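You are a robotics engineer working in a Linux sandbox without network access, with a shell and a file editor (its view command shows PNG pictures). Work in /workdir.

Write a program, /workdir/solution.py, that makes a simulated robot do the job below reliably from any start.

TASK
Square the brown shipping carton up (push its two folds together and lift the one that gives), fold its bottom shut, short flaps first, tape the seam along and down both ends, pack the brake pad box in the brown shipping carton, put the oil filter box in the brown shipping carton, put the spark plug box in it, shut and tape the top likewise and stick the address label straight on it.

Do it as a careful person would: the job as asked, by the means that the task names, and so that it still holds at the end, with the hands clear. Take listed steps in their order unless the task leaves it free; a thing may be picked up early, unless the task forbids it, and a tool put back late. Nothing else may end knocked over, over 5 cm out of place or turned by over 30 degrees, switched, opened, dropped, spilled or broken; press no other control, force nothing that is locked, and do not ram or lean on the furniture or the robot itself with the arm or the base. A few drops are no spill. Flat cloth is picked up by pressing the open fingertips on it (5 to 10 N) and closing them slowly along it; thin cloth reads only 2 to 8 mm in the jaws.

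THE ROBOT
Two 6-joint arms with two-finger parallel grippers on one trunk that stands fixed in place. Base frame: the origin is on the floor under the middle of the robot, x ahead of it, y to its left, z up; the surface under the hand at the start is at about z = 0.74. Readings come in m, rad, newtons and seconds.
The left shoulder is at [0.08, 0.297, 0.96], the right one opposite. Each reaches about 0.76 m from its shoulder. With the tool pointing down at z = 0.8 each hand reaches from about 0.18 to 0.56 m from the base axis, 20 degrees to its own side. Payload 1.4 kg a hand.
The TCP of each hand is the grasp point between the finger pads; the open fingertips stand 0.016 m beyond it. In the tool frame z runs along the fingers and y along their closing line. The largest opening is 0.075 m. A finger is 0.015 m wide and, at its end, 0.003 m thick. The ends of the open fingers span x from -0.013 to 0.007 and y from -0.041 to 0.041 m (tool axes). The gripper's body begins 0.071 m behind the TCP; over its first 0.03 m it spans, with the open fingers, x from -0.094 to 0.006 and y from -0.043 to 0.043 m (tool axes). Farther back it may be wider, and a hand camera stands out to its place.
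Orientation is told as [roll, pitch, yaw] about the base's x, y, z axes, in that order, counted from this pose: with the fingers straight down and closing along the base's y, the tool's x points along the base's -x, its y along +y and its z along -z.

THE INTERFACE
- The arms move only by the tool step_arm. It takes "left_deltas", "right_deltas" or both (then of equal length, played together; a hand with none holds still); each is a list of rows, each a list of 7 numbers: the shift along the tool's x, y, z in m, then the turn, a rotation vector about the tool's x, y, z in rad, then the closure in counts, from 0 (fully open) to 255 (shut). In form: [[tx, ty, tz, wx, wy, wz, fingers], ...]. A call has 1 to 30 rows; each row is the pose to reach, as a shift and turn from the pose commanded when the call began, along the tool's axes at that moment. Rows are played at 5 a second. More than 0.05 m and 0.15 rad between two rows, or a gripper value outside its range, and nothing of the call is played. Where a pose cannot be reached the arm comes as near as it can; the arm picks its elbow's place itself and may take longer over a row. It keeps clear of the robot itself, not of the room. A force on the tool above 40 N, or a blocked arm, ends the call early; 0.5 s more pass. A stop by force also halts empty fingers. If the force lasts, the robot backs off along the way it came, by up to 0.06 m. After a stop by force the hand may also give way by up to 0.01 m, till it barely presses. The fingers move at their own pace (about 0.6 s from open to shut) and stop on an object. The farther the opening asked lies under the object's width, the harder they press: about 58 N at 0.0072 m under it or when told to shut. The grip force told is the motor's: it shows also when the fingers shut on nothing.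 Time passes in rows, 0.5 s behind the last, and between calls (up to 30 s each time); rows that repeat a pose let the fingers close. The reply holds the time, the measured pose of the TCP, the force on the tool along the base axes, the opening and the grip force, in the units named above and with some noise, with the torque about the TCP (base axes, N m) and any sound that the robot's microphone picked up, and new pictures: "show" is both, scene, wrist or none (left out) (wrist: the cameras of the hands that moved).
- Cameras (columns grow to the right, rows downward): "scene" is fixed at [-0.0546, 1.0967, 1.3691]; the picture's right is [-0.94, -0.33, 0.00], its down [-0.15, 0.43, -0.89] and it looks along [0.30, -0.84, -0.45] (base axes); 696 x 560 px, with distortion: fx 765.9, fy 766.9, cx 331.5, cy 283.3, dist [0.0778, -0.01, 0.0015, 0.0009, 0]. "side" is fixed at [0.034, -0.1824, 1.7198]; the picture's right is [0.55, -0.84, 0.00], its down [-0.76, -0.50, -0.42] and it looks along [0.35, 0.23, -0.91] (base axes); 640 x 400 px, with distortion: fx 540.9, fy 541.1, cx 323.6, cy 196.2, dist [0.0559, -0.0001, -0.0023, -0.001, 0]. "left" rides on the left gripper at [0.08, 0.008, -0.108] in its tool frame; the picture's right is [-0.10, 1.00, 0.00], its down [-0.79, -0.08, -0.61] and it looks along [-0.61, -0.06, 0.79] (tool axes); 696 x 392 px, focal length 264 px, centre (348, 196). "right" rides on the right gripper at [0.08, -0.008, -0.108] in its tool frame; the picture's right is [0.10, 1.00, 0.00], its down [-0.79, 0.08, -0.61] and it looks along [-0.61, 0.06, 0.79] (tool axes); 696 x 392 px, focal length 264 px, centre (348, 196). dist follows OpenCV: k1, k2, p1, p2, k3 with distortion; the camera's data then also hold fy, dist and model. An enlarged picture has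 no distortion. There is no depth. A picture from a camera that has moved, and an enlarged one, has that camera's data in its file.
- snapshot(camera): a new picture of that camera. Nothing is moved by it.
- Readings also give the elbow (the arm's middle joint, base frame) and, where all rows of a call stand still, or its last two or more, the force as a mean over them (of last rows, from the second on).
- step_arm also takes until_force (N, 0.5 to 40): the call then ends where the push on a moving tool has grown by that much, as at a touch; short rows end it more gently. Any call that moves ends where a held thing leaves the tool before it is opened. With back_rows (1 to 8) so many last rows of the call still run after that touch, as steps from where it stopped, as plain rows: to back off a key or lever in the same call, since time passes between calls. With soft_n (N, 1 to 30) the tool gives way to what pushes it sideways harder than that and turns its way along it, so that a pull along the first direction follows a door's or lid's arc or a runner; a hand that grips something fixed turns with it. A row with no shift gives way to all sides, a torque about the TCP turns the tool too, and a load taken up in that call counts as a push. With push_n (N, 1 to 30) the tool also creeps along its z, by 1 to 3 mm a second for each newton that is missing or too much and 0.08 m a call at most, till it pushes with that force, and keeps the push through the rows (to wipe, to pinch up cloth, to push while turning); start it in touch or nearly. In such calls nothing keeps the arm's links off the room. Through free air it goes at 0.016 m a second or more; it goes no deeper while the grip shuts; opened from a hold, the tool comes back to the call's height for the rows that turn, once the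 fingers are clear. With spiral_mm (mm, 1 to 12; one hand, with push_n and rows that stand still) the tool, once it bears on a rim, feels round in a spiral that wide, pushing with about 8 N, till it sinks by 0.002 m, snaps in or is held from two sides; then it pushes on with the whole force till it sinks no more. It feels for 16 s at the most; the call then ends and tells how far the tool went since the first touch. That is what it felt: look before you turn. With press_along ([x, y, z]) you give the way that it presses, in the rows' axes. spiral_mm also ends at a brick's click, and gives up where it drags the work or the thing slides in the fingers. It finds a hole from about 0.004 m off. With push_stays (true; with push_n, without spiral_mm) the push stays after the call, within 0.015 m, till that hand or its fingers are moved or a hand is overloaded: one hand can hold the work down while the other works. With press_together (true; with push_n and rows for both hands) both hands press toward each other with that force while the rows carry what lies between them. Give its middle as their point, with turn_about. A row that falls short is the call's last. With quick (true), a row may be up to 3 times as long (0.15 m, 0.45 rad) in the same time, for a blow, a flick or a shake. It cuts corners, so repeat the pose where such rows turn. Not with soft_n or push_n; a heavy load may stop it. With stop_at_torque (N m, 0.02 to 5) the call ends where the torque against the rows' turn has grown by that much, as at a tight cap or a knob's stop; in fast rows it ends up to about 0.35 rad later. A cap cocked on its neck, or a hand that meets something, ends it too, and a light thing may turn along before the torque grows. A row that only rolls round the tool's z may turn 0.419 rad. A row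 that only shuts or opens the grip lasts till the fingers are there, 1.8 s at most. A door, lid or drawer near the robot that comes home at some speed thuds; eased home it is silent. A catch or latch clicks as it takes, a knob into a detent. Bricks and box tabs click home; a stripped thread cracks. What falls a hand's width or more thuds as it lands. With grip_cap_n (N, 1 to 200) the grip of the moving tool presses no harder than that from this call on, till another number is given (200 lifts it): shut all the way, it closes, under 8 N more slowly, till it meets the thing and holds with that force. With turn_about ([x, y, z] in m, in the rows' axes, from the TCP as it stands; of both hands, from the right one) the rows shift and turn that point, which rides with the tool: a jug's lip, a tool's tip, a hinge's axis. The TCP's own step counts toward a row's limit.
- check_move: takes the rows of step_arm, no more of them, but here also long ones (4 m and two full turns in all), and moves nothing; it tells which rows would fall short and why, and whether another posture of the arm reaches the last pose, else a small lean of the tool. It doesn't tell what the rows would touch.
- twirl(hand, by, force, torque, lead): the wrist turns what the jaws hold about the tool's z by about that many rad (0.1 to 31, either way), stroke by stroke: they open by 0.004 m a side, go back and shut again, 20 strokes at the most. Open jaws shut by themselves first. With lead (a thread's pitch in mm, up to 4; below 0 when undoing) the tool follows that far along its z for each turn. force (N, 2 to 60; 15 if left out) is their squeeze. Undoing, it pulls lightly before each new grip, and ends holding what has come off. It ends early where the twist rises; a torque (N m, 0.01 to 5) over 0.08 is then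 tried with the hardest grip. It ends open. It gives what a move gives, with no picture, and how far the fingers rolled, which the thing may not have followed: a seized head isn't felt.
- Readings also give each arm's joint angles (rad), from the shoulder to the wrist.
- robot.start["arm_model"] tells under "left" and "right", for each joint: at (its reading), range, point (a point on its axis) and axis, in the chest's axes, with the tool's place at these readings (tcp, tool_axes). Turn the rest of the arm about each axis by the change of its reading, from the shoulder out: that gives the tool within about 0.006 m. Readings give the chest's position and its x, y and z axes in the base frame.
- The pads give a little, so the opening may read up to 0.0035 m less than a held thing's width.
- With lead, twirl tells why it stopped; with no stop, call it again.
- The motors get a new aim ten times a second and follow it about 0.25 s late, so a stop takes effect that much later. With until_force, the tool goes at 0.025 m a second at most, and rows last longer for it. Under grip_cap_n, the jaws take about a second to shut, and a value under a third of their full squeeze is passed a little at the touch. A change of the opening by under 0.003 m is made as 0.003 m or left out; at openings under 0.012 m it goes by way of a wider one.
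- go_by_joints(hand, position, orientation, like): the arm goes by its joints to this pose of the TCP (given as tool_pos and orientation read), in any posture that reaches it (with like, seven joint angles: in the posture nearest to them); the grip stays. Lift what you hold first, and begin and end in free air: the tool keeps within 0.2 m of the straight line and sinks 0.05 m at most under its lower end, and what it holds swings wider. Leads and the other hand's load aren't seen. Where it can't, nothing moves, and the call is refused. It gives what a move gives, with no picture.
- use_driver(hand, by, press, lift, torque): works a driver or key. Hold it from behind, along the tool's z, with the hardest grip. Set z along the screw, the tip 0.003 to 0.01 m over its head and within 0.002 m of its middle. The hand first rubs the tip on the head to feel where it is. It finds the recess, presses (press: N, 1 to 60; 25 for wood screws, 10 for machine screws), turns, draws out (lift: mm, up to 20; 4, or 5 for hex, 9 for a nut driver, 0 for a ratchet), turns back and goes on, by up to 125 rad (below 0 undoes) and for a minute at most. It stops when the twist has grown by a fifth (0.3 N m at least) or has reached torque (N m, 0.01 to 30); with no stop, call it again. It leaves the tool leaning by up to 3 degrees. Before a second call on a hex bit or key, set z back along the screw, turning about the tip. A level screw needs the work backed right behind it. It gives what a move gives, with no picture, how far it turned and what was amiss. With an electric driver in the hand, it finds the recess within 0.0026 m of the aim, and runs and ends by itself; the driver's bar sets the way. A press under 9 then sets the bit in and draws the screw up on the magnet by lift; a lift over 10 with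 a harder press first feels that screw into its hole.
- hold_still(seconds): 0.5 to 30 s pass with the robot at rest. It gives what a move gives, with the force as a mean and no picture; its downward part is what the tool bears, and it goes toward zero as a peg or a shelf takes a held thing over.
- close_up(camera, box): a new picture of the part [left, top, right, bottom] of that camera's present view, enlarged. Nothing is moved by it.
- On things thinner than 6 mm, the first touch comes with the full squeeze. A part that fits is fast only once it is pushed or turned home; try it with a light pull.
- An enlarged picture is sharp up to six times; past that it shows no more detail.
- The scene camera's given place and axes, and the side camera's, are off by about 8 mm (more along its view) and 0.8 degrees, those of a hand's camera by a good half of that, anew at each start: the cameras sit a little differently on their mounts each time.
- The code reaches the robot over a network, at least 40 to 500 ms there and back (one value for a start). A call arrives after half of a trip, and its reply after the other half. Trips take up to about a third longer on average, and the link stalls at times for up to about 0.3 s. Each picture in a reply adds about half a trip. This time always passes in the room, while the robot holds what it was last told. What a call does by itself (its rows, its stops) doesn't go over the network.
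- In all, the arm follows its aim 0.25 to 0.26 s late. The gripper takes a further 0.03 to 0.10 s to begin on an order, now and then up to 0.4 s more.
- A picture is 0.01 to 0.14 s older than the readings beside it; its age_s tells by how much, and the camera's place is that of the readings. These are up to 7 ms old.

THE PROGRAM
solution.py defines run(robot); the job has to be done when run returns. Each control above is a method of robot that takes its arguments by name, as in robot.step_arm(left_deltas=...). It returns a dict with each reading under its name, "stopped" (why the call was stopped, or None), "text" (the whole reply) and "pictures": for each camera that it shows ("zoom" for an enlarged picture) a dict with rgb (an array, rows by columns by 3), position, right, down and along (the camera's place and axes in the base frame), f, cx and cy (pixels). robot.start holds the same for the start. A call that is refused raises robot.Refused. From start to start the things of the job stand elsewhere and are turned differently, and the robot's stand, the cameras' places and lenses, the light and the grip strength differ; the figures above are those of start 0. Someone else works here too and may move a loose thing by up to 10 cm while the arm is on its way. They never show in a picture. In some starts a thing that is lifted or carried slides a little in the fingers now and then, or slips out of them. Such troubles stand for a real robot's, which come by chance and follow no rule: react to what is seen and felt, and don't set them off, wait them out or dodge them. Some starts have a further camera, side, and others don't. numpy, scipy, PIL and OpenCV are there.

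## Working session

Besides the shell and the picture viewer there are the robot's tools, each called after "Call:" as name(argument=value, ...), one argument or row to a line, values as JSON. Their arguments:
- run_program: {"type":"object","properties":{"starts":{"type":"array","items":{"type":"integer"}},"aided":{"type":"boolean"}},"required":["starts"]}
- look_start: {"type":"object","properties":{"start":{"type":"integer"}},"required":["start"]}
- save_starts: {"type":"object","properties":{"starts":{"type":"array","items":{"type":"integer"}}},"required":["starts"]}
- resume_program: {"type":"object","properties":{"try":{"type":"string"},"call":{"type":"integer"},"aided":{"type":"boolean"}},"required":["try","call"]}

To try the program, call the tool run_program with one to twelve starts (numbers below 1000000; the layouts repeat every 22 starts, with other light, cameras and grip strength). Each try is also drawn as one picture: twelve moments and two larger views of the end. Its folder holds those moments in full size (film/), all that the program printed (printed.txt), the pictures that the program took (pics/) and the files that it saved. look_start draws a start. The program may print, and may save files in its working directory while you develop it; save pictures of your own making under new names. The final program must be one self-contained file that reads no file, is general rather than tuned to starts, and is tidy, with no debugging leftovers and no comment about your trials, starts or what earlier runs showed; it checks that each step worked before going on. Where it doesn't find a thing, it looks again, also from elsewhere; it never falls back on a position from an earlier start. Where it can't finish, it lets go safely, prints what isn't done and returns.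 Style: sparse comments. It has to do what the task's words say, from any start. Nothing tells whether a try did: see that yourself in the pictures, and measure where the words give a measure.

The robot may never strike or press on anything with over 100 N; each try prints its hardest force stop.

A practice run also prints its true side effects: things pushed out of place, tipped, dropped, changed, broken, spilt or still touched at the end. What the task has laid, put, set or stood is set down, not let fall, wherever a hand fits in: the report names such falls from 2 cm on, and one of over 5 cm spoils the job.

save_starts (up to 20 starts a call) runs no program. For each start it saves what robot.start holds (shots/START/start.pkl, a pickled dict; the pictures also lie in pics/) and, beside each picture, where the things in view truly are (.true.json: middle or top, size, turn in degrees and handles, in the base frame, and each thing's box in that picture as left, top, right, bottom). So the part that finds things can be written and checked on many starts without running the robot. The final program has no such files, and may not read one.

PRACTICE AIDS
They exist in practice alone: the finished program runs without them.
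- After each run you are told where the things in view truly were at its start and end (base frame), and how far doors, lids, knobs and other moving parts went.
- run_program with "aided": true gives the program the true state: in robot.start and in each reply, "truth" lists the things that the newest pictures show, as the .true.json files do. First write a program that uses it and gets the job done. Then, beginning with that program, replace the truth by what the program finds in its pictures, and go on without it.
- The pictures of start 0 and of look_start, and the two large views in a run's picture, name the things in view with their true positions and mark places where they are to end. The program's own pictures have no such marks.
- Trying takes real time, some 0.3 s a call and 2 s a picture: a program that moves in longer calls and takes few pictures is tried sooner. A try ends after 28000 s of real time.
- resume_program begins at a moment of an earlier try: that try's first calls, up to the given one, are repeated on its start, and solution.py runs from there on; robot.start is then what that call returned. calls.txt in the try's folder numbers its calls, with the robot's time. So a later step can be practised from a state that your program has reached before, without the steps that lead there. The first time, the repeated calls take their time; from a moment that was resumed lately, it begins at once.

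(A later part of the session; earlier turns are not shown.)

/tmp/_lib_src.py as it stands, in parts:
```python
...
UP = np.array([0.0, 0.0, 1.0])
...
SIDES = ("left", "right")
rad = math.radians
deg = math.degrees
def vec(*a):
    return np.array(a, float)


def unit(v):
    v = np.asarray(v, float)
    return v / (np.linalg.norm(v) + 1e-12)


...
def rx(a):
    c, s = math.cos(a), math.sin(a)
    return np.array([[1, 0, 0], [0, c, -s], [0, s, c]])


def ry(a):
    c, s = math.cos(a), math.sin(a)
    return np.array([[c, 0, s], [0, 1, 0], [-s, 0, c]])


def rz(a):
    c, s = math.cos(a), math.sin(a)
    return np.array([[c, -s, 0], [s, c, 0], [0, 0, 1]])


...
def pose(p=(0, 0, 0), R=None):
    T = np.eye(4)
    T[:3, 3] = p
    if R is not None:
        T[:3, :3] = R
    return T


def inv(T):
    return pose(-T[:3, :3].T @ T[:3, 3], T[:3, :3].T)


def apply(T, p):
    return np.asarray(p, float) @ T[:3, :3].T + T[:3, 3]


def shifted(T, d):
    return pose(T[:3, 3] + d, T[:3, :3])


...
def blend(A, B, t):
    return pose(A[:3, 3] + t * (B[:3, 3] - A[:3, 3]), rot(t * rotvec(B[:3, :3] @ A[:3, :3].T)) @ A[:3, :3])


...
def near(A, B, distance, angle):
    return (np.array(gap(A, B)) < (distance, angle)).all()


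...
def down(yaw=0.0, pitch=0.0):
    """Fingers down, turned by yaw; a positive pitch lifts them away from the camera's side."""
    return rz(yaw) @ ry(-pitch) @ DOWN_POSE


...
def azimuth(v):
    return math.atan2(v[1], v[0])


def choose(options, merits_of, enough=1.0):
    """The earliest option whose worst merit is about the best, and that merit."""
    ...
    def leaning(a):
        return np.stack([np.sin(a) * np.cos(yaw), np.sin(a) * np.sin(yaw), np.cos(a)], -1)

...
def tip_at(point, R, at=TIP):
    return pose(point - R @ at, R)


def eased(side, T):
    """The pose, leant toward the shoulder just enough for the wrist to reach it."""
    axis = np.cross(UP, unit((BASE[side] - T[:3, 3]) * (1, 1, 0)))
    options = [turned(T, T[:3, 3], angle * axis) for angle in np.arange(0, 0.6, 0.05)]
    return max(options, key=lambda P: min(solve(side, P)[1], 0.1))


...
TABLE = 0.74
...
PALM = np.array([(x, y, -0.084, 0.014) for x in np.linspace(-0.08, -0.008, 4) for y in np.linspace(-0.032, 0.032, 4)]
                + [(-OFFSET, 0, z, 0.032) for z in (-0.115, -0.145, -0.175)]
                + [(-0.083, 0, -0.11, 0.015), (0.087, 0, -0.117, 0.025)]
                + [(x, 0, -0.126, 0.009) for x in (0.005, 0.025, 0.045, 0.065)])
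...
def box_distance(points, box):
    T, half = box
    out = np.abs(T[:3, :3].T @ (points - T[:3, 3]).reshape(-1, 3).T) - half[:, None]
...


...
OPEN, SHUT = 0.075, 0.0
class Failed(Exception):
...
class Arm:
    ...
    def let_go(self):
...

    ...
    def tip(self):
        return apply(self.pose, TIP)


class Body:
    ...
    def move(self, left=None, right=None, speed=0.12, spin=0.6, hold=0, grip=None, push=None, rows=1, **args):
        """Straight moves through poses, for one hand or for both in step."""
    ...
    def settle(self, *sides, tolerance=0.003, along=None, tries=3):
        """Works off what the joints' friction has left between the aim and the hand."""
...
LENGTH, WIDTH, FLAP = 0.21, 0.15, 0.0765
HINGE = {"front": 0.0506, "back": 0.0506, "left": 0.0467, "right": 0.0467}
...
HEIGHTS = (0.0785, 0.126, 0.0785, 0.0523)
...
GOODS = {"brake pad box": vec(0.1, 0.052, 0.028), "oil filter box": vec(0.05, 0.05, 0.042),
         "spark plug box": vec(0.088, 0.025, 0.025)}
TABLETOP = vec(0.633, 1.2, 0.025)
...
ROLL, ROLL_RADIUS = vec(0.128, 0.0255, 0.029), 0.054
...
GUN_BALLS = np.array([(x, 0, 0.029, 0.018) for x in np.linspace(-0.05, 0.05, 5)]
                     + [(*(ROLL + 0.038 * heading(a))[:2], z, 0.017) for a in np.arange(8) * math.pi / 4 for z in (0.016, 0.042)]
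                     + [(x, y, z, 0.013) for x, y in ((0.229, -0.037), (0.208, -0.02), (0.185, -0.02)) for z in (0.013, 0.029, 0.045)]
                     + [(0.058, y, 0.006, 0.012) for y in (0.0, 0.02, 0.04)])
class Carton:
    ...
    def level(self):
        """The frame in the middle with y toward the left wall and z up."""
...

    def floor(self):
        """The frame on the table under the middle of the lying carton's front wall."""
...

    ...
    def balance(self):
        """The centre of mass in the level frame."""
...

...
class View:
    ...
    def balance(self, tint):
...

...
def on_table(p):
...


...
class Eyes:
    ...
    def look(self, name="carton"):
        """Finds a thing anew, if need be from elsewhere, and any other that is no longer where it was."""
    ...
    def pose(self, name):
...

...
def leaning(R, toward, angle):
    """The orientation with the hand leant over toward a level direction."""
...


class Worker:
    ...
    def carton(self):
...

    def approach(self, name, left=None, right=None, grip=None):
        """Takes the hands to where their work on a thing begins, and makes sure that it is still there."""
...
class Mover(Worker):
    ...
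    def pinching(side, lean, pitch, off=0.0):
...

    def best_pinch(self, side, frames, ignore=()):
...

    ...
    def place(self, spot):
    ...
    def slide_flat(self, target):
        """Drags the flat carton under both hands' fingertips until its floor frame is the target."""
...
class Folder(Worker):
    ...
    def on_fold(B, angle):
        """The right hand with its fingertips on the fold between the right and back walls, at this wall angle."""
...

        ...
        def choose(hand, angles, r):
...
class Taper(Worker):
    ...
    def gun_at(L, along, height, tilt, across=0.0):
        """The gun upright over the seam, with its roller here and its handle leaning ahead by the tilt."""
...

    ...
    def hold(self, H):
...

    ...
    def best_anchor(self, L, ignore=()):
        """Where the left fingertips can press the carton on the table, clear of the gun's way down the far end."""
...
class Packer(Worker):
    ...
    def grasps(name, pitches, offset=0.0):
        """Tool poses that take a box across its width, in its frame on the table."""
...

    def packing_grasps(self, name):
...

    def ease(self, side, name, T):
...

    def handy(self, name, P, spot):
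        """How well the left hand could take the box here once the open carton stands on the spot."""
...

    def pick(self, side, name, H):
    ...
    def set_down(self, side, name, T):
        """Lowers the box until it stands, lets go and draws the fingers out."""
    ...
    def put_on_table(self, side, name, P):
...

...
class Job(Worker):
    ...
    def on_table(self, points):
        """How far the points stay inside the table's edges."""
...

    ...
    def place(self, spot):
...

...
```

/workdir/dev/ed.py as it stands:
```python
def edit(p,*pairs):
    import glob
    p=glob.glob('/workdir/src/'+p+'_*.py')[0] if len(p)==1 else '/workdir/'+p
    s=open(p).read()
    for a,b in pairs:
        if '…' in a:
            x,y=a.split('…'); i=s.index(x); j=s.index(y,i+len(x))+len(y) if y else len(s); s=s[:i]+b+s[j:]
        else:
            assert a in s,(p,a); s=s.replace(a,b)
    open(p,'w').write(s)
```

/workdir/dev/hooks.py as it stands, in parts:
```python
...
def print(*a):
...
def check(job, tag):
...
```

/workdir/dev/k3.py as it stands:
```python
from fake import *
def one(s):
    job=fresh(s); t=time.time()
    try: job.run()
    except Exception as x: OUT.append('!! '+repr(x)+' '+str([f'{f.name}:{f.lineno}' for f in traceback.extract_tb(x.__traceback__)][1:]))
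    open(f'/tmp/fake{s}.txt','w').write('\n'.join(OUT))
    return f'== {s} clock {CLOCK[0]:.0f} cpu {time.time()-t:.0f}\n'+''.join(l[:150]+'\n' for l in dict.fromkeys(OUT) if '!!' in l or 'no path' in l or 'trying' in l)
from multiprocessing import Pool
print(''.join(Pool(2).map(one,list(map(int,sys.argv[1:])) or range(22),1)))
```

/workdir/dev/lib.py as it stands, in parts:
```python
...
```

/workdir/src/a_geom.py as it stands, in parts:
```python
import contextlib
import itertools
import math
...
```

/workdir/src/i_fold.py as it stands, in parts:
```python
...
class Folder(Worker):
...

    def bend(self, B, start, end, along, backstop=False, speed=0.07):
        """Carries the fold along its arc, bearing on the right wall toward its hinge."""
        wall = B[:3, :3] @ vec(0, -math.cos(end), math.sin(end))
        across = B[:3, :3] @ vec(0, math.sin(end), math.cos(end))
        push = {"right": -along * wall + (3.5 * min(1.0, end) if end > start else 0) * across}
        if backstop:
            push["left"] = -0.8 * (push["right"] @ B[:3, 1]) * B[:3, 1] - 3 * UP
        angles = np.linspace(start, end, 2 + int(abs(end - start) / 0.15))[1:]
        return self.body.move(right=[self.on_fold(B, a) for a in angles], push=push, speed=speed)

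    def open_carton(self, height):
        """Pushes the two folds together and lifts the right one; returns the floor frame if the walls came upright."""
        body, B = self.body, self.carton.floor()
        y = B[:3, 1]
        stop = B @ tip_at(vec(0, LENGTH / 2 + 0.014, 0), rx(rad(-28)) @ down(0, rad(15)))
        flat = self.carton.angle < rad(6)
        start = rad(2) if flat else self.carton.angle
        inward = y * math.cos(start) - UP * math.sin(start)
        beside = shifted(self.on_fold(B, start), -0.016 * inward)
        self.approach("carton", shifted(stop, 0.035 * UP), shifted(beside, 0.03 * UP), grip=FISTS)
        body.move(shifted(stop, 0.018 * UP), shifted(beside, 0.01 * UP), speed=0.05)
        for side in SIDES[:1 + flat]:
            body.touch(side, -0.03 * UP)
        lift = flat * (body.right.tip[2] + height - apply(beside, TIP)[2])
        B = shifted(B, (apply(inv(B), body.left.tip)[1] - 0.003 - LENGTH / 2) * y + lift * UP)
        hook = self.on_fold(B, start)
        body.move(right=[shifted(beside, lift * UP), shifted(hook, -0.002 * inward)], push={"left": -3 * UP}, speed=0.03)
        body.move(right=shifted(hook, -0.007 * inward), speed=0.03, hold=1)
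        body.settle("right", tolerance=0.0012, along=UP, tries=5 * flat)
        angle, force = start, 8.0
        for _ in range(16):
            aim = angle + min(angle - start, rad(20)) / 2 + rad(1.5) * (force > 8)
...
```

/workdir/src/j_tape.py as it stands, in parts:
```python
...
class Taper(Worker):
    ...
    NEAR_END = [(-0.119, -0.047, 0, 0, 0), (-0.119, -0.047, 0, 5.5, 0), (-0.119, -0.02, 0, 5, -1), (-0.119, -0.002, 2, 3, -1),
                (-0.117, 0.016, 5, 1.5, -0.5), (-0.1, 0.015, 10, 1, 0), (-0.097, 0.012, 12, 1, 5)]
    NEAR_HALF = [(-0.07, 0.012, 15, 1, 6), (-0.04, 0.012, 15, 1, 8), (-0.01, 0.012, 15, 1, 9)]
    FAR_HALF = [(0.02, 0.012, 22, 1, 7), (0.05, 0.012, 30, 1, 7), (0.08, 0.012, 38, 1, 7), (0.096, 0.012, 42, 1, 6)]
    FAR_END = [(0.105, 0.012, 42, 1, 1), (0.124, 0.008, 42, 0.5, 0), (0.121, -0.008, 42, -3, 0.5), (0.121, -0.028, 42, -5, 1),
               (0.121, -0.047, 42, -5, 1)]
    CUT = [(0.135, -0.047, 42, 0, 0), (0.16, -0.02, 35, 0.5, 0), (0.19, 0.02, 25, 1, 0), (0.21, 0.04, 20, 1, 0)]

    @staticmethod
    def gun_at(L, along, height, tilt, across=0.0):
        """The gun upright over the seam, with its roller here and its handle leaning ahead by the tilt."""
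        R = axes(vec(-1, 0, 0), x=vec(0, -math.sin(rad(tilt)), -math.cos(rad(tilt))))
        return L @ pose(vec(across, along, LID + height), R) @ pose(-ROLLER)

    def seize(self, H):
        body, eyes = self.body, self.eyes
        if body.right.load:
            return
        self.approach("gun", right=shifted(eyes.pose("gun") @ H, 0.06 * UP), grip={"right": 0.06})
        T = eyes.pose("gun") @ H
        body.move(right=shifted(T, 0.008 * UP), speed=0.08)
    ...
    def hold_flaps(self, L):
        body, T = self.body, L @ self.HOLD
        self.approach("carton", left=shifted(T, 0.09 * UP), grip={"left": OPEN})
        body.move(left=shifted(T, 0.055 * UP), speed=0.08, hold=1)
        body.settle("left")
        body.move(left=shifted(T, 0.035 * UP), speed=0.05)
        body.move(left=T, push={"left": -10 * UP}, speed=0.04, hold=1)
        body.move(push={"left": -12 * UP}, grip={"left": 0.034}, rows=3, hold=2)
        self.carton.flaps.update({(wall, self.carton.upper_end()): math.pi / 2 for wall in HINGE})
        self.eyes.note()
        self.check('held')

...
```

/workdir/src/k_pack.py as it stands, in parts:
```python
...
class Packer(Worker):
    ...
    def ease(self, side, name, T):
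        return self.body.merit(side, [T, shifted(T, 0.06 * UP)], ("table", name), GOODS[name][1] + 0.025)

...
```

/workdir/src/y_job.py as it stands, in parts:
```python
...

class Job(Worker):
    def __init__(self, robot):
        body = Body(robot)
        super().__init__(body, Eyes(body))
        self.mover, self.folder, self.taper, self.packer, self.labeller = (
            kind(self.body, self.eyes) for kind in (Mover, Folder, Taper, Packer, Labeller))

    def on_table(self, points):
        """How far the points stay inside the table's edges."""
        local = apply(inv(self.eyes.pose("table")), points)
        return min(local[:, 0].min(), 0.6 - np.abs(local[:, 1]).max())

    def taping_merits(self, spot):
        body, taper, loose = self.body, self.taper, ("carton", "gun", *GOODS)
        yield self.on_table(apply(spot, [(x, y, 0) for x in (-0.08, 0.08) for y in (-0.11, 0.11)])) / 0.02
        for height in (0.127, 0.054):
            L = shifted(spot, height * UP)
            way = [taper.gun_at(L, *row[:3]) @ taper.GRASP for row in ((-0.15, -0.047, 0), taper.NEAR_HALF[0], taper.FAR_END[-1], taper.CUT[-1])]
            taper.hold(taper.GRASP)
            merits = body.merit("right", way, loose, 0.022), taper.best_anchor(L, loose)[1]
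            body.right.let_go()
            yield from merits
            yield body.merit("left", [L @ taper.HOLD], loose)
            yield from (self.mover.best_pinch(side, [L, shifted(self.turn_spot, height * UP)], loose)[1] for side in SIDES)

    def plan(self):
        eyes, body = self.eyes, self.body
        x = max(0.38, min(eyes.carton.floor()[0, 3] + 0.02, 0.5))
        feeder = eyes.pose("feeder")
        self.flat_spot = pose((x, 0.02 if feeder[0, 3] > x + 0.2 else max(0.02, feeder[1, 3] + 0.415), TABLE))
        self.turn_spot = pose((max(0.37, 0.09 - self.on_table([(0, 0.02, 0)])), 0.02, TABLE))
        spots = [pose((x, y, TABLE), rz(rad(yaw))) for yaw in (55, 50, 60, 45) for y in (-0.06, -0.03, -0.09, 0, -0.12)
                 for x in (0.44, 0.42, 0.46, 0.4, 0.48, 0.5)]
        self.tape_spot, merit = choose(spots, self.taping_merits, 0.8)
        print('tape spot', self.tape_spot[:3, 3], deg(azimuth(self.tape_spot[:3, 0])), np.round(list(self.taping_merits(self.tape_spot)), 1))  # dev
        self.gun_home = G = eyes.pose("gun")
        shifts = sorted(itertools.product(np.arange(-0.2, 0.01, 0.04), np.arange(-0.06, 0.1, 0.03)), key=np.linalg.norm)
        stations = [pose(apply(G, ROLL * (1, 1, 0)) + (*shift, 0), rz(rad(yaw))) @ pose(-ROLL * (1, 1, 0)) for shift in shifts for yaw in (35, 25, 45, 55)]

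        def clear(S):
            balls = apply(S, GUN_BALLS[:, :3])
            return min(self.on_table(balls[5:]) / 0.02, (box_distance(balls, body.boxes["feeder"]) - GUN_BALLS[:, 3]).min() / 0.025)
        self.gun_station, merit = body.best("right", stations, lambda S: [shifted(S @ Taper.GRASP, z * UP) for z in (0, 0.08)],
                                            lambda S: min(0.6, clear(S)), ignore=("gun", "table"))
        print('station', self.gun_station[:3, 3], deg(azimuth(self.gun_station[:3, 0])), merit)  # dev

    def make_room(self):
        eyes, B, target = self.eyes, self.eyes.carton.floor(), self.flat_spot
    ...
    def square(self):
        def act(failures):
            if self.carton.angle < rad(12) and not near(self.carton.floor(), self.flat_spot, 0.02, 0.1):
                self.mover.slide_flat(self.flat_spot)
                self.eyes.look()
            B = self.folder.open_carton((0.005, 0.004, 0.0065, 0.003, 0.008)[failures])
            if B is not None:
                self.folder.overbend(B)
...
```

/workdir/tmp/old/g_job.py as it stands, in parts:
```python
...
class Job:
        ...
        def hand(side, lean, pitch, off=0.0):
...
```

```bash
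cd /workdir/dev; python3 - <<'E'
from ed import edit
edit('k',('''    def pick(self, side, name, H):…        body.move(**{side: [shifted(T, 0.045 * UP), T]}, speed=0.08, hold=1)
''','''    def pick(self, side, name, H, skew=0.0):
        """Takes a box; with a skew, the closing jaws turn it by that much."""
        body, arm, size = self.body, self.body.arm[side], GOODS[name]
        opening, reach, askew = min(OPEN, size[1] + 0.03), (size[0] - size[1]) / 2, pose(R=rz(skew)) @ H
        self.approach(name, **{side: shifted(self.eyes.pose(name) @ askew, 0.06 * UP)}, grip={side: opening})
        T = self.eyes.pose(name) @ askew
        body.move(**{side: [shifted(T, 0.045 * UP), shifted(T, 0.002 * UP)]}, speed=0.08, hold=1)
        body.settle(side)
'''),("GOODS[name][1] + 0.025)","min(OPEN, GOODS[name][1] + 0.03))"),
('''    def shift_box(self, name, places, spot):…        self.put_on_table(side, name, P)
''','''    def plan_shift(self, name, goals):
        """The hand, grasp, skew and the earliest of the goals with which a box is moved best, and their merit."""
        T, plans = self.eyes.pose(name), []
        for skew, lean, side in itertools.product((0, 0.2, -0.2, 0.38, -0.38), (0, 0.15, -0.15), SIDES):
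            for H in pose(0.013 * UP, rx(lean)) @ pose(-0.012 * UP) @ self.grasps(name, (0, 15, -15, 30, 45, 58)):
                plans.append((min(self.ease(side, name, T @ pose(R=rz(skew)) @ H), 0.6 - abs(skew) / 2 - abs(lean)), side, H, skew))
        best = None, 0.0
        for merit, side, H, skew in sorted(plans, key=lambda plan: -plan[0])[:12]:
            if merit > best[1] + 0.05:
                P, merit = choose(goals, lambda P: [self.ease(side, name, P @ H)], merit)
                best = max(best, ((side, H, skew, P), merit), key=lambda plan: plan[1])
        return best

    def shift_box(self, name, side, H, skew, P):
        print('shift', name, side, skew, P[:3, 3])  # dev
        self.pick(side, name, H, skew)
        self.put_on_table(side, name, P)
'''),
('''    def pack(self, name):…''','''    def lowered(self, L, name, share, height):
        """The left hand with a box at this height over the carton's floor, and by this share of the way out to its side."""
        across, along, _, _ = self.PLACES[name]
        R = leaning(rz(rad(-90)), vec(-1, 0, 0), share * across * 4.5)
        return eased("left", L @ pose((share * across, along, height - HINGE["left"]), R) @ self.packing_grasps(name)[0])

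    def pack(self, name):
        body = self.body
        self.pick("left", name, max(self.packing_grasps(name), key=lambda H: self.ease("left", name, self.eyes.pose(name) @ H)))
        self.approach("carton", left=self.lowered(self.carton.level(), name, 0.2, 0.2))
        at = functools.partial(self.lowered, self.carton.level(), name)
        body.move(left=[at(0.2, 0.14), at(0.2, 0.085)], speed=0.08)
        body.settle("left")
        body.move(left=at(1, 0.05), speed=0.05)
        self.check('inside')
        self.set_down("left", name, at(1, 0))
        body.move(left=[at(0.2, height) for height in (0.085, 0.14, 0.2)], speed=0.1)
        self.check('packed')
'''))
edit('a',('import itertools','import functools\nimport itertools'))
edit('i',('''    def bend(self, B''','''    @staticmethod
    def backstop(B):
        return B @ tip_at(vec(0, LENGTH / 2 + 0.014, 0), rx(rad(-28)) @ down(0, rad(15)))

    def bend(self, B'''),('''        y = B[:3, 1]
        stop = B @ tip_at(vec(0, LENGTH / 2 + 0.014, 0), rx(rad(-28)) @ down(0, rad(15)))
''','''        y, stop = B[:3, 1], self.backstop(B)
'''),('''        lift = flat *''','''            if body.arm[side].tip[2] > TABLE + 0.009:
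                raise Failed(f"the {side} hand does not get down to the table")
        lift = flat *'''))
edit('h',('''speed=0.08, hold=1)
        body.move(*(shifted(body.arm[side].aim, 0.05''','''speed=0.08, hold=1)
        body.settle(*SIDES, tolerance=0.005, along=unit(sum(pulls.values())), tries=2)
        body.move(*(shifted(body.arm[side].aim, 0.05'''))
edit('y',('''    def on_table(self, points):…    def achieve(''','''    def on_table(self, points):
        """How far the points stay inside the table's edges."""
        local = apply(inv(self.eyes.pose("table")), points) - TABLETOP / 2 * (1, 0, 0)
        return (TABLETOP / 2 - np.abs(local))[..., :2].min(-1)

    def standing_merits(self, spot, half, overhang=0.0):
        rim = apply(spot, [(x * half[0], y * half[1], z) for x in np.linspace(-1, 1, 7) for y in np.linspace(-1, 1, 7) for z in (0.01, 0.07)])
        yield (self.on_table(rim).min() + overhang) / 0.012
        yield min(box_distance(rim, box).min() for name, box in self.body.boxes.items() if name.startswith(("feeder", "leaflet"))) / 0.035

    def turning_merits(self, spot):
        yield from self.standing_merits(spot, (0.08, 0.11))
        L = shifted(spot, HEIGHTS[3] * UP)
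        yield 0.5 + self.body.merit("left", [self.packer.lowered(L, name, 1, 0) for name in GOODS], LOOSE, 0)
        frames = [shifted(spot, HEIGHTS[0] * UP), spot @ pose(0.16 * UP, ry(rad(70)))]
        yield from (self.mover.best_pinch(side, frames, LOOSE)[1] for side in SIDES)

    def squaring_merits(self, B):
        body, folder = self.body, self.folder
        yield from self.standing_merits(B @ pose((0, -WIDTH / 2, 0)), (0.127, 0.18), 0.06)
        yield body.merit("right", [shifted(folder.on_fold(B, 0), -0.016 * B[:3, 1]), folder.on_fold(B, rad(146))], LOOSE, 0)
        yield body.merit("left", [folder.backstop(B)], LOOSE, 0)
        frames = [shifted(B, HEIGHTS[0] * UP), self.turn_spot @ pose(0.16 * UP, ry(rad(70)))]
        yield from (0.3 + self.mover.best_pinch(side, frames, LOOSE)[1] for side in SIDES)

    def taping_merits(self, spot):
        body, taper = self.body, self.taper
        yield from self.standing_merits(spot, (0.08, 0.11))
        for height in HEIGHTS[1::2]:
            L = shifted(spot, height * UP)
            way = [taper.gun_at(L, *row[:3]) @ taper.GRASP for row in ((-0.15, -0.047, 0), taper.NEAR_HALF[0], taper.FAR_END[-1], taper.CUT[-1])]
            taper.hold(taper.GRASP)
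            merits = body.merit("right", way, LOOSE, 0.022), taper.best_anchor(L, LOOSE)[1]
            body.right.let_go()
            yield from merits
            yield body.merit("left", [L @ taper.HOLD], LOOSE)
            yield from (self.mover.best_pinch(side, [L, shifted(self.turn_spot, height * UP)], LOOSE)[1] for side in SIDES)

    def station_merits(self, S):
        balls = apply(S, GUN_BALLS[:, :3])
        yield self.on_table(balls[5:]).min() / 0.02
        yield (box_distance(balls, self.body.boxes["feeder"]) - GUN_BALLS[:, 3]).min() / 0.025
        yield self.body.merit("right", [shifted(S @ Taper.GRASP, z * UP) for z in (0, 0.08)], LOOSE)

    def plan(self):
        """Chooses where the carton is squared, turned and taped, and where the gun lies ready to hand."""
        def spots(xs, ys, yaws, liked):
            numbers = sorted(itertools.product(xs, ys, np.radians(yaws)), key=lambda p: np.linalg.norm((p - liked) * (1, 1, 0.2)))
            return [on_table(p) for p in numbers]
        self.turn_spot, m1 = choose(spots(np.arange(0.35, 0.5, 0.01), np.arange(0.02, 0.17, 0.02), [0, -10, 10], vec(0.37, 0.02, 0)), self.turning_merits, 0.6)
        here = vec(*self.carton.floor()[:2, 3], 0)
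        self.flat_spot, self.flat_merit = choose(spots(np.arange(0.36, 0.5, 0.02), np.arange(-0.02, 0.2, 0.02), [0, 10, 20], here), self.squaring_merits, 0.8)
        self.tape_spot, m3 = choose(spots(np.arange(0.36, 0.52, 0.02), np.arange(-0.12, 0.1, 0.02), [35, 40, 45, 50, 55, 60], vec(0.44, -0.06, rad(55))),
                                    self.taping_merits, 0.8)
        self.gun_home = self.eyes.pose("gun")
        x, y, _ = apply(self.gun_home, ROLL)
        stations = spots(x + np.arange(-0.24, 0.01, 0.04), y + np.arange(-0.06, 0.1, 0.03), [25, 35, 45, 55], vec(x, y, rad(35)))
        self.gun_station, m4 = choose(stations @ pose(-ROLL * (1, 1, 0)), self.station_merits, 0.7)
        for S, m in ((self.turn_spot, self.turning_merits), (self.flat_spot, self.squaring_merits), (self.tape_spot, self.taping_merits), (self.gun_station, self.station_merits)):  # dev
            print('spot', m.__name__[:4], S[:2, 3].round(2), round(deg(azimuth(S[:3, 0]))), np.minimum(1, np.round(list(m(S)), 1)))  # dev

    def in_the_way(self, name, T, zones):
        """How far a box at this pose reaches into the zones."""
        rim = apply(T, GOODS[name] / 2 * np.array(list(itertools.product((-1, 0, 1), (-1, 1), (1,)))))
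        return -min(box_distance(rim, zone).min() for zone in zones)

    def free_places(self, name, zones):
        zones = zones + [(T, half + 0.04 * (other in GOODS)) for other, (T, half) in self.body.boxes.items() if other not in (name, "table")]
        places = sorted(itertools.product(np.arange(0.26, 0.66, 0.03), np.arange(-0.05, 0.56, 0.03)), key=lambda p: math.dist(p, (0.4, 0.3)))
        poses = [on_table((*place, rad(yaw))) for place in places if self.on_table((*place, 0)) > 0.06 for yaw in range(-180, 180, 30)]
        return [P for P in poses if self.in_the_way(name, P, zones) < -0.015]

    def park(self, names, zones):
        """Moves these boxes, if need be from hand to hand, out of the zones and to where the left hand can pack them from."""
        packer = self.packer

        def misplaced():
            return [name for name in names if self.in_the_way(name, self.eyes.pose(name), zones) > 0
                    or packer.handy(name, self.eyes.pose(name), self.turn_spot) < 0.2]

        def act(_):
            for relay, name in itertools.product((False, True), misplaced()):
                goals = [P for P in self.free_places(name, [] if relay else zones)
                         if (max(packer.ease("left", name, P @ H) for H in packer.grasps(name, (30,))) if relay else packer.handy(name, P, self.turn_spot)) > 0.5]
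                plan, merit = packer.plan_shift(name, goals)
                print('park', name, relay, len(goals), merit)  # dev
                if merit > 0.1:
                    return packer.shift_box(name, *plan)
            raise Failed("a box is out of the hands' reach")
        self.achieve("bring the goods to hand", lambda: not misplaced(), act, 3 + 2 * len(names))

    def make_room(self):
        B, target = self.carton.floor(), self.flat_spot
        zones = [(blend(B, target, t) @ pose((0, -WIDTH / 2, 0)), vec(0.137, 0.19, 1)) for t in (0.3, 0.6, 1)]
        zones += [(target @ pose((0, 0.1, 0)), vec(0.1, 0.08, 1)), (self.turn_spot, vec(0.137, 0.17, 1)), (self.tape_spot, vec(0.12, 0.17, 1))]
        self.park(GOODS, zones)

    def achieve('''),
("class Job(Worker):",'LOOSE = ("table", "carton", "gun", *GOODS)\n\n\nclass Job(Worker):'),
('''            if self.carton.angle < rad(12) and not near(self.carton.floor(), self.flat_spot, 0.02, 0.1):
                self.mover.slide_flat(self.flat_spot)
                self.eyes.look()
''','''            self.achieve("slide the flat carton", lambda: self.carton.angle > rad(12) or near(self.carton.floor(), self.flat_spot, 0.03, 0.15)
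                         and min(self.squaring_merits(self.carton.floor())) > self.flat_merit / 2, lambda _: self.mover.slide_flat(self.flat_spot))
'''))
E
time python3 k3.py
```

```text
== 0 clock 831 cpu 18
== 1 clock 828 cpu 13
  no path left 0.0s start other arm 0.012 goal other arm -0.021 slack 0.78
== 2 clock 841 cpu 17
  no path left 0.9s start platform 0.014 goal carton front top 0.023 slack 0.79
  no path right 0.9s start feeder -0.009 goal carton back top 0.023 slack 0.75
  no path left 0.6s start left base 0.152 goal carton front top 0.023 slack 0.79
  no path right 0.6s start feeder -0.009 goal carton back top 0.023 slack 0.75
  no path right 0.2s start feeder -0.009 goal right base 0.166 slack 0.18
trying to fold a long flap: no free path for the arms
== 3 clock 830 cpu 12
== 4 clock 159 cpu 10
trying to turn the carton: the hands cannot reach the carton's ends
!! Failed('could not turn the carton') ['run:2119', 'turn_to:2086', 'achieve:2044']
== 5 clock 807 cpu 16
  !! unreachable right [ 0.5213 -0.2118  0.8212] -0.01 ['<lambda>', 'place', 'carry']
== 6 clock 828 cpu 14
  !! unreachable right [ 0.5041 -0.2012  0.9629] -0.04 ['act', 'inspect', 'go']
  !! unreachable right [ 0.6073 -0.1465  0.8145] -0.07 ['<lambda>', 'place', 'carry']
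== 7 clock 840 cpu 16
== 8 clock 803 cpu 17
== 9 clock 814 cpu 16
== 10 clock 162 cpu 19
!! Failed('could not bring the goods to hand') ['run:2117', 'make_room:2037', 'park:2031', 'achieve:2044']
== 11 clock 842 cpu 15
  !! unreachable right [ 0.5976 -0.2355  0.8145] -0.02 ['<lambda>', 'place', 'carry']
== 12 clock 812 cpu 16
== 13 clock 817 cpu 17
== 14 clock 829 cpu 17
== 15 clock 816 cpu 17
== 16 clock 598 cpu 19
  no path left 0.0s start other arm 0.035 goal other arm -0.051 slack 0.67
trying to place the carton: the hands cannot reach the carton's ends
!! Failed('could not place the carton') ['run:2126', 'shut:2093', 'place:2089', 'achieve:2044']
== 17 clock 836 cpu 16
  no path left 0.0s start oil filter box 0.035 goal other arm -0.023 slack 0.84
== 18 clock 806 cpu 12
== 19 clock 155 cpu 17
!! Failed('could not bring the goods to hand') ['run:2117', 'make_room:2037', 'park:2031', 'achieve:2044']
== 20 clock 817 cpu 13
== 21 clock 824 cpu 19

real	3m0.209s
user	5m34.784s
sys	0m6.364s
```

```bash
cd /tmp; for s in 2 4 6 16; do echo == $s; grep -h "^spot" fake$s.txt | tr -s ' '; done; for s in 10 19; do grep -h "^park\|^shift " fake$s.txt | cut -c1-60 | sed -n '2,9p'; done; grep -h "^spot tapi" fake{0..21}.txt | tr -s ' ' | cut -c10- | sed 's/1\. //g' | paste - - -
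```

```text
== 2
spot turn [0.42 0.02] 0 [1. 1. 1. 1. 1.]
spot squa [0.42 0.04] 0 [1. 1. 1. 1. 1. 1.]
spot tapi [ 0.46 -0.02] 50 [0.4 1. 1. 0.4 1. 1. 0.7 1. 0.5 1. 1. 0.4]
spot stat [ 0.48 -0.57] 45 [1. 1. 1.]
== 4
spot turn [0.37 0.02] 0 [1. 1. 1. 0.6 0.7]
spot squa [0.36 0.18] 10 [1. 1. 0.5 0.9 0.6 1. ]
spot tapi [0.46 0.02] 55 [1. 0.7 1. 0.5 1. 1. 0.6 1. 0.7 1. 1. 0.5]
spot stat [ 0.5 -0.55] 45 [1. 1. 0.8]
== 6
spot turn [0.46 0.02] 0 [1. 1. 1. 0.8 0.9]
spot squa [ 0.48 -0.02] 0 [1. 0.8 1. 1. 1. 1. ]
spot tapi [ 0.5 -0.04] 50 [0.1 1. 1. 0.3 1. 1. 0.8 1. 0.3 1. 1. 0.5]
spot stat [ 0.48 -0.58] 45 [1. 1. 0.8]
== 16
spot turn [0.4 0.02] 0 [0.7 1. 1. 0.8 1. ]
spot squa [0.4 0.14] 0 [1. 1. 0.5 1. 1. 1. ]
spot tapi [0.46 0.04] 55 [1. 1. 1. 0.2 1. 1. 0.8 1. 0.4 1. 1. 0.5]
spot stat [ 0.5 -0.55] 45 [1. 1. 0.8]
park brake pad box False 162 0.6
shift brake pad box left 0 [0.41 0.31 0.74]
park oil filter box False 48 0.6
shift oil filter box left 0 [0.53 0.31 0.74]
park spark plug box False 0 0.0
park spark plug box True 370 0.6
shift spark plug box left 0 [0.41 0.19 0.74]
park spark plug box False 0 0.0
park brake pad box False 62 0.6
shift brake pad box left 0 [0.41 0.28 0.74]
park oil filter box False 36 0.5
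shift oil filter box left -0.2 [0.53 0.31 0.74]
park spark plug box False 0 0.0
park spark plug box True 362 0.6
shift spark plug box left 0 [0.41 0.16 0.74]
park spark plug box False 0 0.0
 [ 0.44 -0.08] 45 [0.6 0.7 0.7 0.7]	 [ 0.44 -0.06] 50 [0.9 ]	 [ 0.46 -0.02] 50 [0.4 0.4 0.7 0.5 0.4]
 [ 0.44 -0.06] 50 [0.9 ]	 [0.46 0.02] 55 [0.7 0.5 0.6 0.7 0.5]	 [ 0.42 -0.1 ] 45 [0.3 0.7 0.4 0.5]
 [ 0.5 -0.04] 50 [0.1 0.3 0.8 0.3 0.5]	 [ 0.44 -0.02] 55 [0.7 0.9 0.9 ]	 [0.44 0. ] 55 [0.6 0.7 0.9 0.9 0.9 0.9 0.7]
 [ 0.44 -0.04] 50 [0.8 0.9 0.9 ]	 [ 0.44 -0.06] 50 [0.9 ]	 [ 0.5 -0.12] 45 [0.7 0.8 0.7 0.6]
 [0.44 0. ] 55 [0.7 0.9 0.9 0.9 0.7]	 [ 0.44 -0.04] 50 [0.8 0.9 0.9 ]	 [ 0.42 -0.12] 40 [0.5 0.5 0.6 0.6 0.5]
 [ 0.44 -0.02] 55 [0.9 0.8 0.9 0.7]	 [0.46 0.04] 55 [0.2 0.8 0.4 0.5]	 [ 0.46 -0.04] 50 [0.7 0.7 0.9]
 [ 0.44 -0.06] 50 [0.8]	 [ 0.48 -0.08] 50 [0.8 0.7]	 [ 0.44 -0.06] 55 [0.9 0.8 0.9 0.9]
 [0.44 0. ] 55 [0.6 0.7 0.9 0.6 0.9 0.9 0.7]		
```

```bash
cd /workdir/dev; python3 - <<'E'
from ed import edit
edit('y',('''        yield from self.standing_merits(spot, (0.08, 0.11))
        for height''','''        yield from self.standing_merits(spot, (0.08, 0.11), 0.035)
        for height'''),("[35, 40, 45, 50, 55, 60]","range(25, 76, 5)"),
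("half + 0.04 * (other in GOODS)","half + 0.03 * (other in GOODS)"),
("np.arange(0.26, 0.66, 0.03), np.arange(-0.05, 0.56, 0.03)), key=lambda p: math.dist(p, (0.4, 0.3)))","np.arange(0.26, 0.66, 0.03), np.arange(-0.05, 0.56, 0.03)), key=lambda p: math.dist(p, (0.38, 0.38)))"),
("self.on_table((*place, 0)) > 0.06","self.on_table((*place, 0)) > 0.05"),("zones) < -0.015]","zones) < -0.012]"))
edit('h',('''        goal = pose((*spot[:2, 3], L[2, 3]), spot[:3, :3])
        pinch = pose(self.carton.balance() + 0.012 * UP)
''','''        pinch = pose(self.carton.balance() + 0.012 * UP)
        goals = [blend(L, pose((*spot[:2, 3], L[2, 3]), spot[:3, :3]), share) for share in (1, 0.7, 0.5)]
        goal, _ = choose(goals, lambda G: (self.best_pinch(side, [blend(L, G, t) @ pinch for t in (0, 0.5, 1)])[1] for side in SIDES), 0.25)
'''))
edit('y',("lambda _: self.mover.place(spot))","lambda _: self.mover.place(spot), 4)"))
E
python3 k3.py 2 4 5 6 10 11 16 19; cd /tmp; grep -h "^spot tapi" fake{2,4,5,6,11,16}.txt | tr -s ' ' | cut -c10- | sed 's/1\. //g' | paste - - -; grep -h -A1 "^turn by" fake4.txt | head -2;  grep -h "^shift " fake4.txt
```

```text
== 2 clock 824 cpu 20
== 4 clock 163 cpu 14
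trying to turn the carton: the hands cannot reach the carton's ends
!! Failed('could not turn the carton') ['run:2120', 'turn_to:2087', 'achieve:2045']
== 5 clock 805 cpu 19
  !! unreachable right [ 0.5213 -0.2118  0.8212] -0.01 ['<lambda>', 'place', 'carry']
== 6 clock 826 cpu 17
== 10 clock 837 cpu 14
== 11 clock 843 cpu 12
== 16 clock 597 cpu 26
  no path left 0.0s start spark plug box 0.038 goal other arm -0.051 slack 0.69
trying to place the carton: the hands cannot reach the carton's ends
!! Failed('could not place the carton') ['run:2127', 'shut:2094', 'place:2090', 'achieve:2045']
== 19 clock 821 cpu 11

 [0.44 0.04] 60 [0.8 0.9 0.9 0.9 0.7]	 [0.46 0.02] 55 [0.7 0.5 0.6 0.7 0.5]	 [ 0.42 -0.1 ] 45 [0.3 0.7 0.4 0.5]
 [ 0.48 -0.08] 50 [0.8 0.7]	 [ 0.46 -0.06] 50 [0.9 0.9 ]	 [0.44 0.04] 60 [0.8 0.7 0.9 0.9 0.6]
turn by 90.0 -0.7144103340648817
{'left': ((40, 68), np.float64(-0.7144103340648817)), 'right': ((40, 62), np.float64(0.5441122716471499))}
shift gun 1.0
shift oil filter box left 0 [0.47 0.37 0.74]
shift spark plug box left 0 [0.26 0.43 0.74]
```

```bash
cd /workdir/dev; python3 - <<'E'
from ed import edit
edit('y',('LOOSE = ("table", "carton", "gun", *GOODS)','LOOSE = ("carton", "gun", *GOODS)'),
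("rad(146))], LOOSE, 0)",'rad(146))], ("table", *LOOSE), 0)'),("[folder.backstop(B)], LOOSE, 0)",'[folder.backstop(B)], ("table", *LOOSE), 0)'),("for z in (0, 0.08)], LOOSE)",'for z in (0, 0.08)], ("table", *LOOSE))'),
("0.5 + self.body.merit(\"left\", [self.packer.lowered(L, name, 1, 0) for name in GOODS], LOOSE, 0)","0.5 + self.body.merit(\"left\", [self.packer.lowered(L, name, 1, 0) for name in GOODS], (\"table\", *LOOSE), 0)"))
E
python3 k3.py 4 5 16 17; cd /tmp; grep -h "^spot [st][qau]" fake{4,5,16}.txt | tr -s ' ' | cut -c5- ; grep -h -A1 "^turn by" fake4.txt | head -2; grep "^{" fake16.txt | tail -1
```

```text
== 4 clock 163 cpu 15
trying to turn the carton: the hands cannot reach the carton's ends
!! Failed('could not turn the carton') ['run:2120', 'turn_to:2087', 'achieve:2045']
== 5 clock 805 cpu 21
  !! unreachable right [ 0.5213 -0.2118  0.8212] -0.01 ['<lambda>', 'place', 'carry']
== 16 clock 847 cpu 28
  no path left 0.0s start spark plug box 0.038 goal other arm -0.051 slack 0.69
== 17 clock 837 cpu 13
  no path left 0.0s start other arm 0.029 goal other arm -0.026 slack 0.84

 turn [0.37 0.02] 0 [1. 1. 1. 0.6 0.7]
 squa [0.36 0.18] 10 [1. 1. 0.5 0.9 0.6 1. ]
 tapi [0.46 0.02] 55 [1. 0.7 1. 0.5 1. 1. 0.6 1. 0.7 1. 1. 0.5]
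 turn [0.37 0.02] 0 [1. 1. 1. 0.6 0.7]
 squa [0.36 0.08] 0 [1. 1. 1. 1. 0.8 1. ]
 tapi [ 0.42 -0.1 ] 45 [1. 0.3 1. 1. 1. 1. 1. 0.7 1. 1. 0.4 0.5]
 turn [0.4 0.02] 0 [0.7 1. 1. 0.8 1. ]
 squa [0.4 0.14] 0 [1. 1. 0.5 1. 1. 1. ]
 tapi [ 0.42 -0.06] 45 [0.9 1. 1. 0.6 1. 1. 1. 0.9 0.7 1. 0.4 0.5]
turn by 90.0 -0.7144103340648817
{'left': ((40, 68), np.float64(-0.7144103340648817)), 'right': ((40, 62), np.float64(0.5441122716471499))}
{'left': ((34, 15), np.float64(0.44634931388333526)), 'right': ((34, 25), np.float64(0.6024239760823622))}
```

```bash
cd /workdir/dev; python3 - <<'E'
from ed import edit
edit('y',('''        self.park(GOODS, zones)
''','''        frames = self.first_turn(target, self.turn_spot)
        hand = frames[0] @ self.mover.pinching("left", *self.mover.best_pinch("left", frames, LOOSE)[0], 0.015)
        zones += [(hand @ pose(ball[:3]), np.full(3, ball[3] + 0.015)) for ball in PALM if ball[3] > 0.02]
        self.park(GOODS, zones)
'''),("frames = [shifted(spot, HEIGHTS[0] * UP), spot @ pose(0.16 * UP, ry(rad(70)))]\n        yield from (self.mover.best_pinch(side, frames,","yield from (self.mover.best_pinch(side, self.first_turn(spot, spot),"),
("frames = [shifted(B, HEIGHTS[0] * UP), self.turn_spot @ pose(0.16 * UP, ry(rad(70)))]\n        yield from (0.3 + self.mover.best_pinch(side, frames,","yield from (0.15 + self.mover.best_pinch(side, self.first_turn(B, self.turn_spot),"),
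("    def turning_merits(",'''    @staticmethod
    def first_turn(start, end):
        return [start @ pose((-0.015, 0, HEIGHTS[0])), end @ pose(0.16 * UP, ry(rad(70)))]

    def turning_merits('''),("itertools.product((-1, 0, 1), (-1, 1), (1,))","itertools.product((-1, 0, 1), (-1, 1), (0, 2))"))
E
python3 k3.py 4;  grep -h "^spot [st][qau]\|^turn by" /tmp/fake4.txt | tr -s ' '; python3 lg.py ../runs/052_start9 497 600 left brake oil | grep -v snap | awk '{k=$0; sub(/.*\| (brake|oil)[^|]*\|/,"",k); n=split($0,a,"|"); key=a[3] a[4]; if (key!=last) print; last=key}' | sed 's/ step t=[0-9.]* n=[0-9]*//; s/ F=[^|]*w=/ w=/; s/ g=[0-9.]*//' | cut -c1-150
```

```text
== 4 clock 580 cpu 21
  !! unreachable right [ 0.5529 -0.09    0.8198] -0.05 ['<lambda>', 'place', 'carry']
trying to place the carton: the hands cannot reach the carton's ends
!! Failed('could not place the carton') ['run:2132', 'shut:2099', 'place:2095', 'achieve:2050']

spot turn [0.39 0.02] 0 [1. 1. 1. 0.7 0.8]
spot squa [0.36 0.18] 0 [1. 1. 0.3 1. 1. 1. ]
spot tapi [0.46 0.02] 55 [1. 0.7 1. 0.5 1. 1. 0.8 1. 0.7 1. 1. 0.5]
turn by 90.0 0.3824114527494955
turn by 90.0 0.5072848598102988
turn by 85.41633763895341 0.44777368073256923
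497 | l tip=[0.365 0.316 0.749] e=[-1  1 -2] w=0.075 | brake pad [0.366, 0.314, 0.754] y86.0 t0  | oil filte [0.534, 0.399, 0.761] y180.0 t0  
499 | l tip=[0.372 0.318 0.8  ] e=[ 6  2 -1] w=0.0515 | brake pad [0.372, 0.317, 0.805] y86.0 t1  | oil filte [0.534, 0.399, 0.761] y180.0 t0  
500 | l tip=[0.395 0.044 0.989] e=[ 31 -16  32] w=0.0515 | brake pad [0.394, 0.05, 0.994] y-84.0 t24  | oil filte [0.534, 0.399, 0.761] y180.0 t0  
501 | l tip=[0.359 0.062 0.945] e=[ -4  -2 -11] w=0.0515 | brake pad [0.358, 0.066, 0.951] y-90.0 t9  | oil filte [0.534, 0.399, 0.761] y180.0 t0  
502 | l tip=[0.36  0.063 0.949] e=[-3 -1 -8] w=0.0515 | brake pad [0.36, 0.067, 0.954] y-91.0 t9  | oil filte [0.534, 0.399, 0.761] y180.0 t0  
503 | l tip=[0.362 0.063 0.951] e=[-1 -1 -5] w=0.0515 | brake pad [0.361, 0.066, 0.957] y-91.0 t9  | oil filte [0.534, 0.399, 0.761] y180.0 t0  
504 | l tip=[0.364 0.064 0.959] e=[0 1 3] w=0.0515 | brake pad [0.362, 0.068, 0.964] y-90.0 t10  | oil filte [0.534, 0.399, 0.761] y180.0 t0  
505 | l tip=[0.36  0.069 0.842] e=[-1  3  1] w=0.0515 | brake pad [0.36, 0.071, 0.849] y-90.0 t1  | oil filte [0.534, 0.399, 0.761] y180.0 t0  
506 | l tip=[0.358 0.065 0.835] e=[-2 -1 -7] w=0.0515 | brake pad [0.36, 0.069, 0.841] y-90.0 t2  | oil filte [0.534, 0.399, 0.761] y180.0 t0  
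507 | l tip=[0.36  0.064 0.84 ] e=[-1 -1 -2] w=0.0515 | brake pad [0.361, 0.068, 0.846] y-90.0 t1  | oil filte [0.534, 0.399, 0.761] y180.0 t0  
508 | l tip=[0.336 0.065 0.8  ] e=[-3 -1 -7] w=0.0515 | brake pad [0.338, 0.069, 0.806] y-90.0 t8  | oil filte [0.534, 0.399, 0.761] y180.0 t0  
509 | l tip=[0.335 0.066 0.763] e=[-4  0 -5] w=0.0515 | brake pad [0.337, 0.07, 0.77] y-90.0 t8  | oil filte [0.534, 0.399, 0.761] y180.0 t0  
510 | l tip=[0.337 0.065 0.759] e=[-2 -1 15] w=0.0515 | brake pad [0.338, 0.069, 0.765] y-91.0 t7  | oil filte [0.534, 0.399, 0.761] y180.0 t0  stoppe
511 | l tip=[0.337 0.065 0.758] e=[1 0 0] w=0.0621 | brake pad [0.337, 0.069, 0.761] y-91.0 t0  | oil filte [0.534, 0.399, 0.761] y180.0 t0  
512 | l tip=[0.34  0.064 0.811] e=[ 3 -1 -3] w=0.0625 | brake pad [0.337, 0.067, 0.761] y-91.0 t0  | oil filte [0.534, 0.399, 0.761] y180.0 t0  
534 | l tip=[0.536 0.393 0.763] e=[ 2 -4  1] w=0.049 | brake pad [0.337, 0.067, 0.761] y-91.0 t0  | oil filte [0.535, 0.399, 0.761] y179.0 t0  
535 | l tip=[0.538 0.393 0.816] e=[ 4 -4  4] w=0.049 | brake pad [0.337, 0.067, 0.761] y-91.0 t0  | oil filte [0.539, 0.399, 0.814] y179.0 t1  
536 | l tip=[0.366 0.011 0.961] e=[-2  0 -7] w=0.049 | brake pad [0.337, 0.067, 0.761] y-91.0 t0  | oil filte [0.366, 0.017, 0.959] y-179.0 t6  
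537 | l tip=[0.367 0.014 0.961] e=[-1  2 -7] w=0.049 | brake pad [0.337, 0.067, 0.761] y-91.0 t0  | oil filte [0.367, 0.02, 0.959] y-179.0 t6  
538 | l tip=[0.368 0.013 0.965] e=[ 0  1 -3] w=0.049 | brake pad [0.337, 0.067, 0.761] y-91.0 t0  | oil filte [0.368, 0.019, 0.963] y-179.0 t6  
539 | l tip=[0.363 0.016 0.854] e=[-4  3  2] w=0.049 | brake pad [0.337, 0.067, 0.761] y-91.0 t0  | oil filte [0.363, 0.022, 0.854] y-180.0 t1  
540 | l tip=[0.366 0.012 0.85 ] e=[ 0 -1 -3] w=0.049 | brake pad [0.337, 0.067, 0.761] y-91.0 t0  | oil filte [0.367, 0.018, 0.849] y-180.0 t1  
541 | l tip=[0.367 0.012 0.85 ] e=[ 0  0 -2] w=0.049 | brake pad [0.337, 0.067, 0.761] y-91.0 t0  | oil filte [0.367, 0.018, 0.848] y-180.0 t1  
542 | l tip=[0.385 0.012 0.815] e=[-4  0 -2] w=0.049 | brake pad [0.337, 0.067, 0.761] y-91.0 t0  | oil filte [0.384, 0.018, 0.814] y-180.0 t7  
543 | l tip=[0.393 0.009 0.793] e=[ 3 -3 14] w=0.0491 | brake pad [0.344, 0.064, 0.772] y-90.0 t24  | oil filte [0.393, 0.015, 0.794] y179.0 t12  
544 | l tip=[0.396 0.012 0.771] e=[ 6  0 17] w=0.049 | brake pad [0.361, 0.069, 0.776] y-108.0 t76  | oil filte [0.396, 0.019, 0.772] y179.0 t12  stop
545 | l tip=[0.396 0.011 0.771] e=[-1 -1  0] w=0.0598 | brake pad [0.361, 0.069, 0.776] y-113.0 t70  | oil filte [0.399, 0.019, 0.765] y178.0 t0  
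546 | l tip=[0.397 0.011 0.823] e=[ 1 -1 -3] w=0.06 | brake pad [0.369, 0.065, 0.773] y-116.0 t90  | oil filte [0.4, 0.019, 0.765] y178.0 t0  
570 | l tip=[ 0.342 -0.024  0.758] e=[ 3 -2 14] w=0.0246 | brake pad [0.37, 0.062, 0.773] y-116.0 t90  | oil filte [0.401, 0.016, 0.765] y178.0 t0  st
571 | l tip=[ 0.342 -0.023  0.758] e=[0 0 0] w=0.0347 | brake pad [0.37, 0.062, 0.773] y-116.0 t90  | oil filte [0.401, 0.016, 0.765] y178.0 t0  
```

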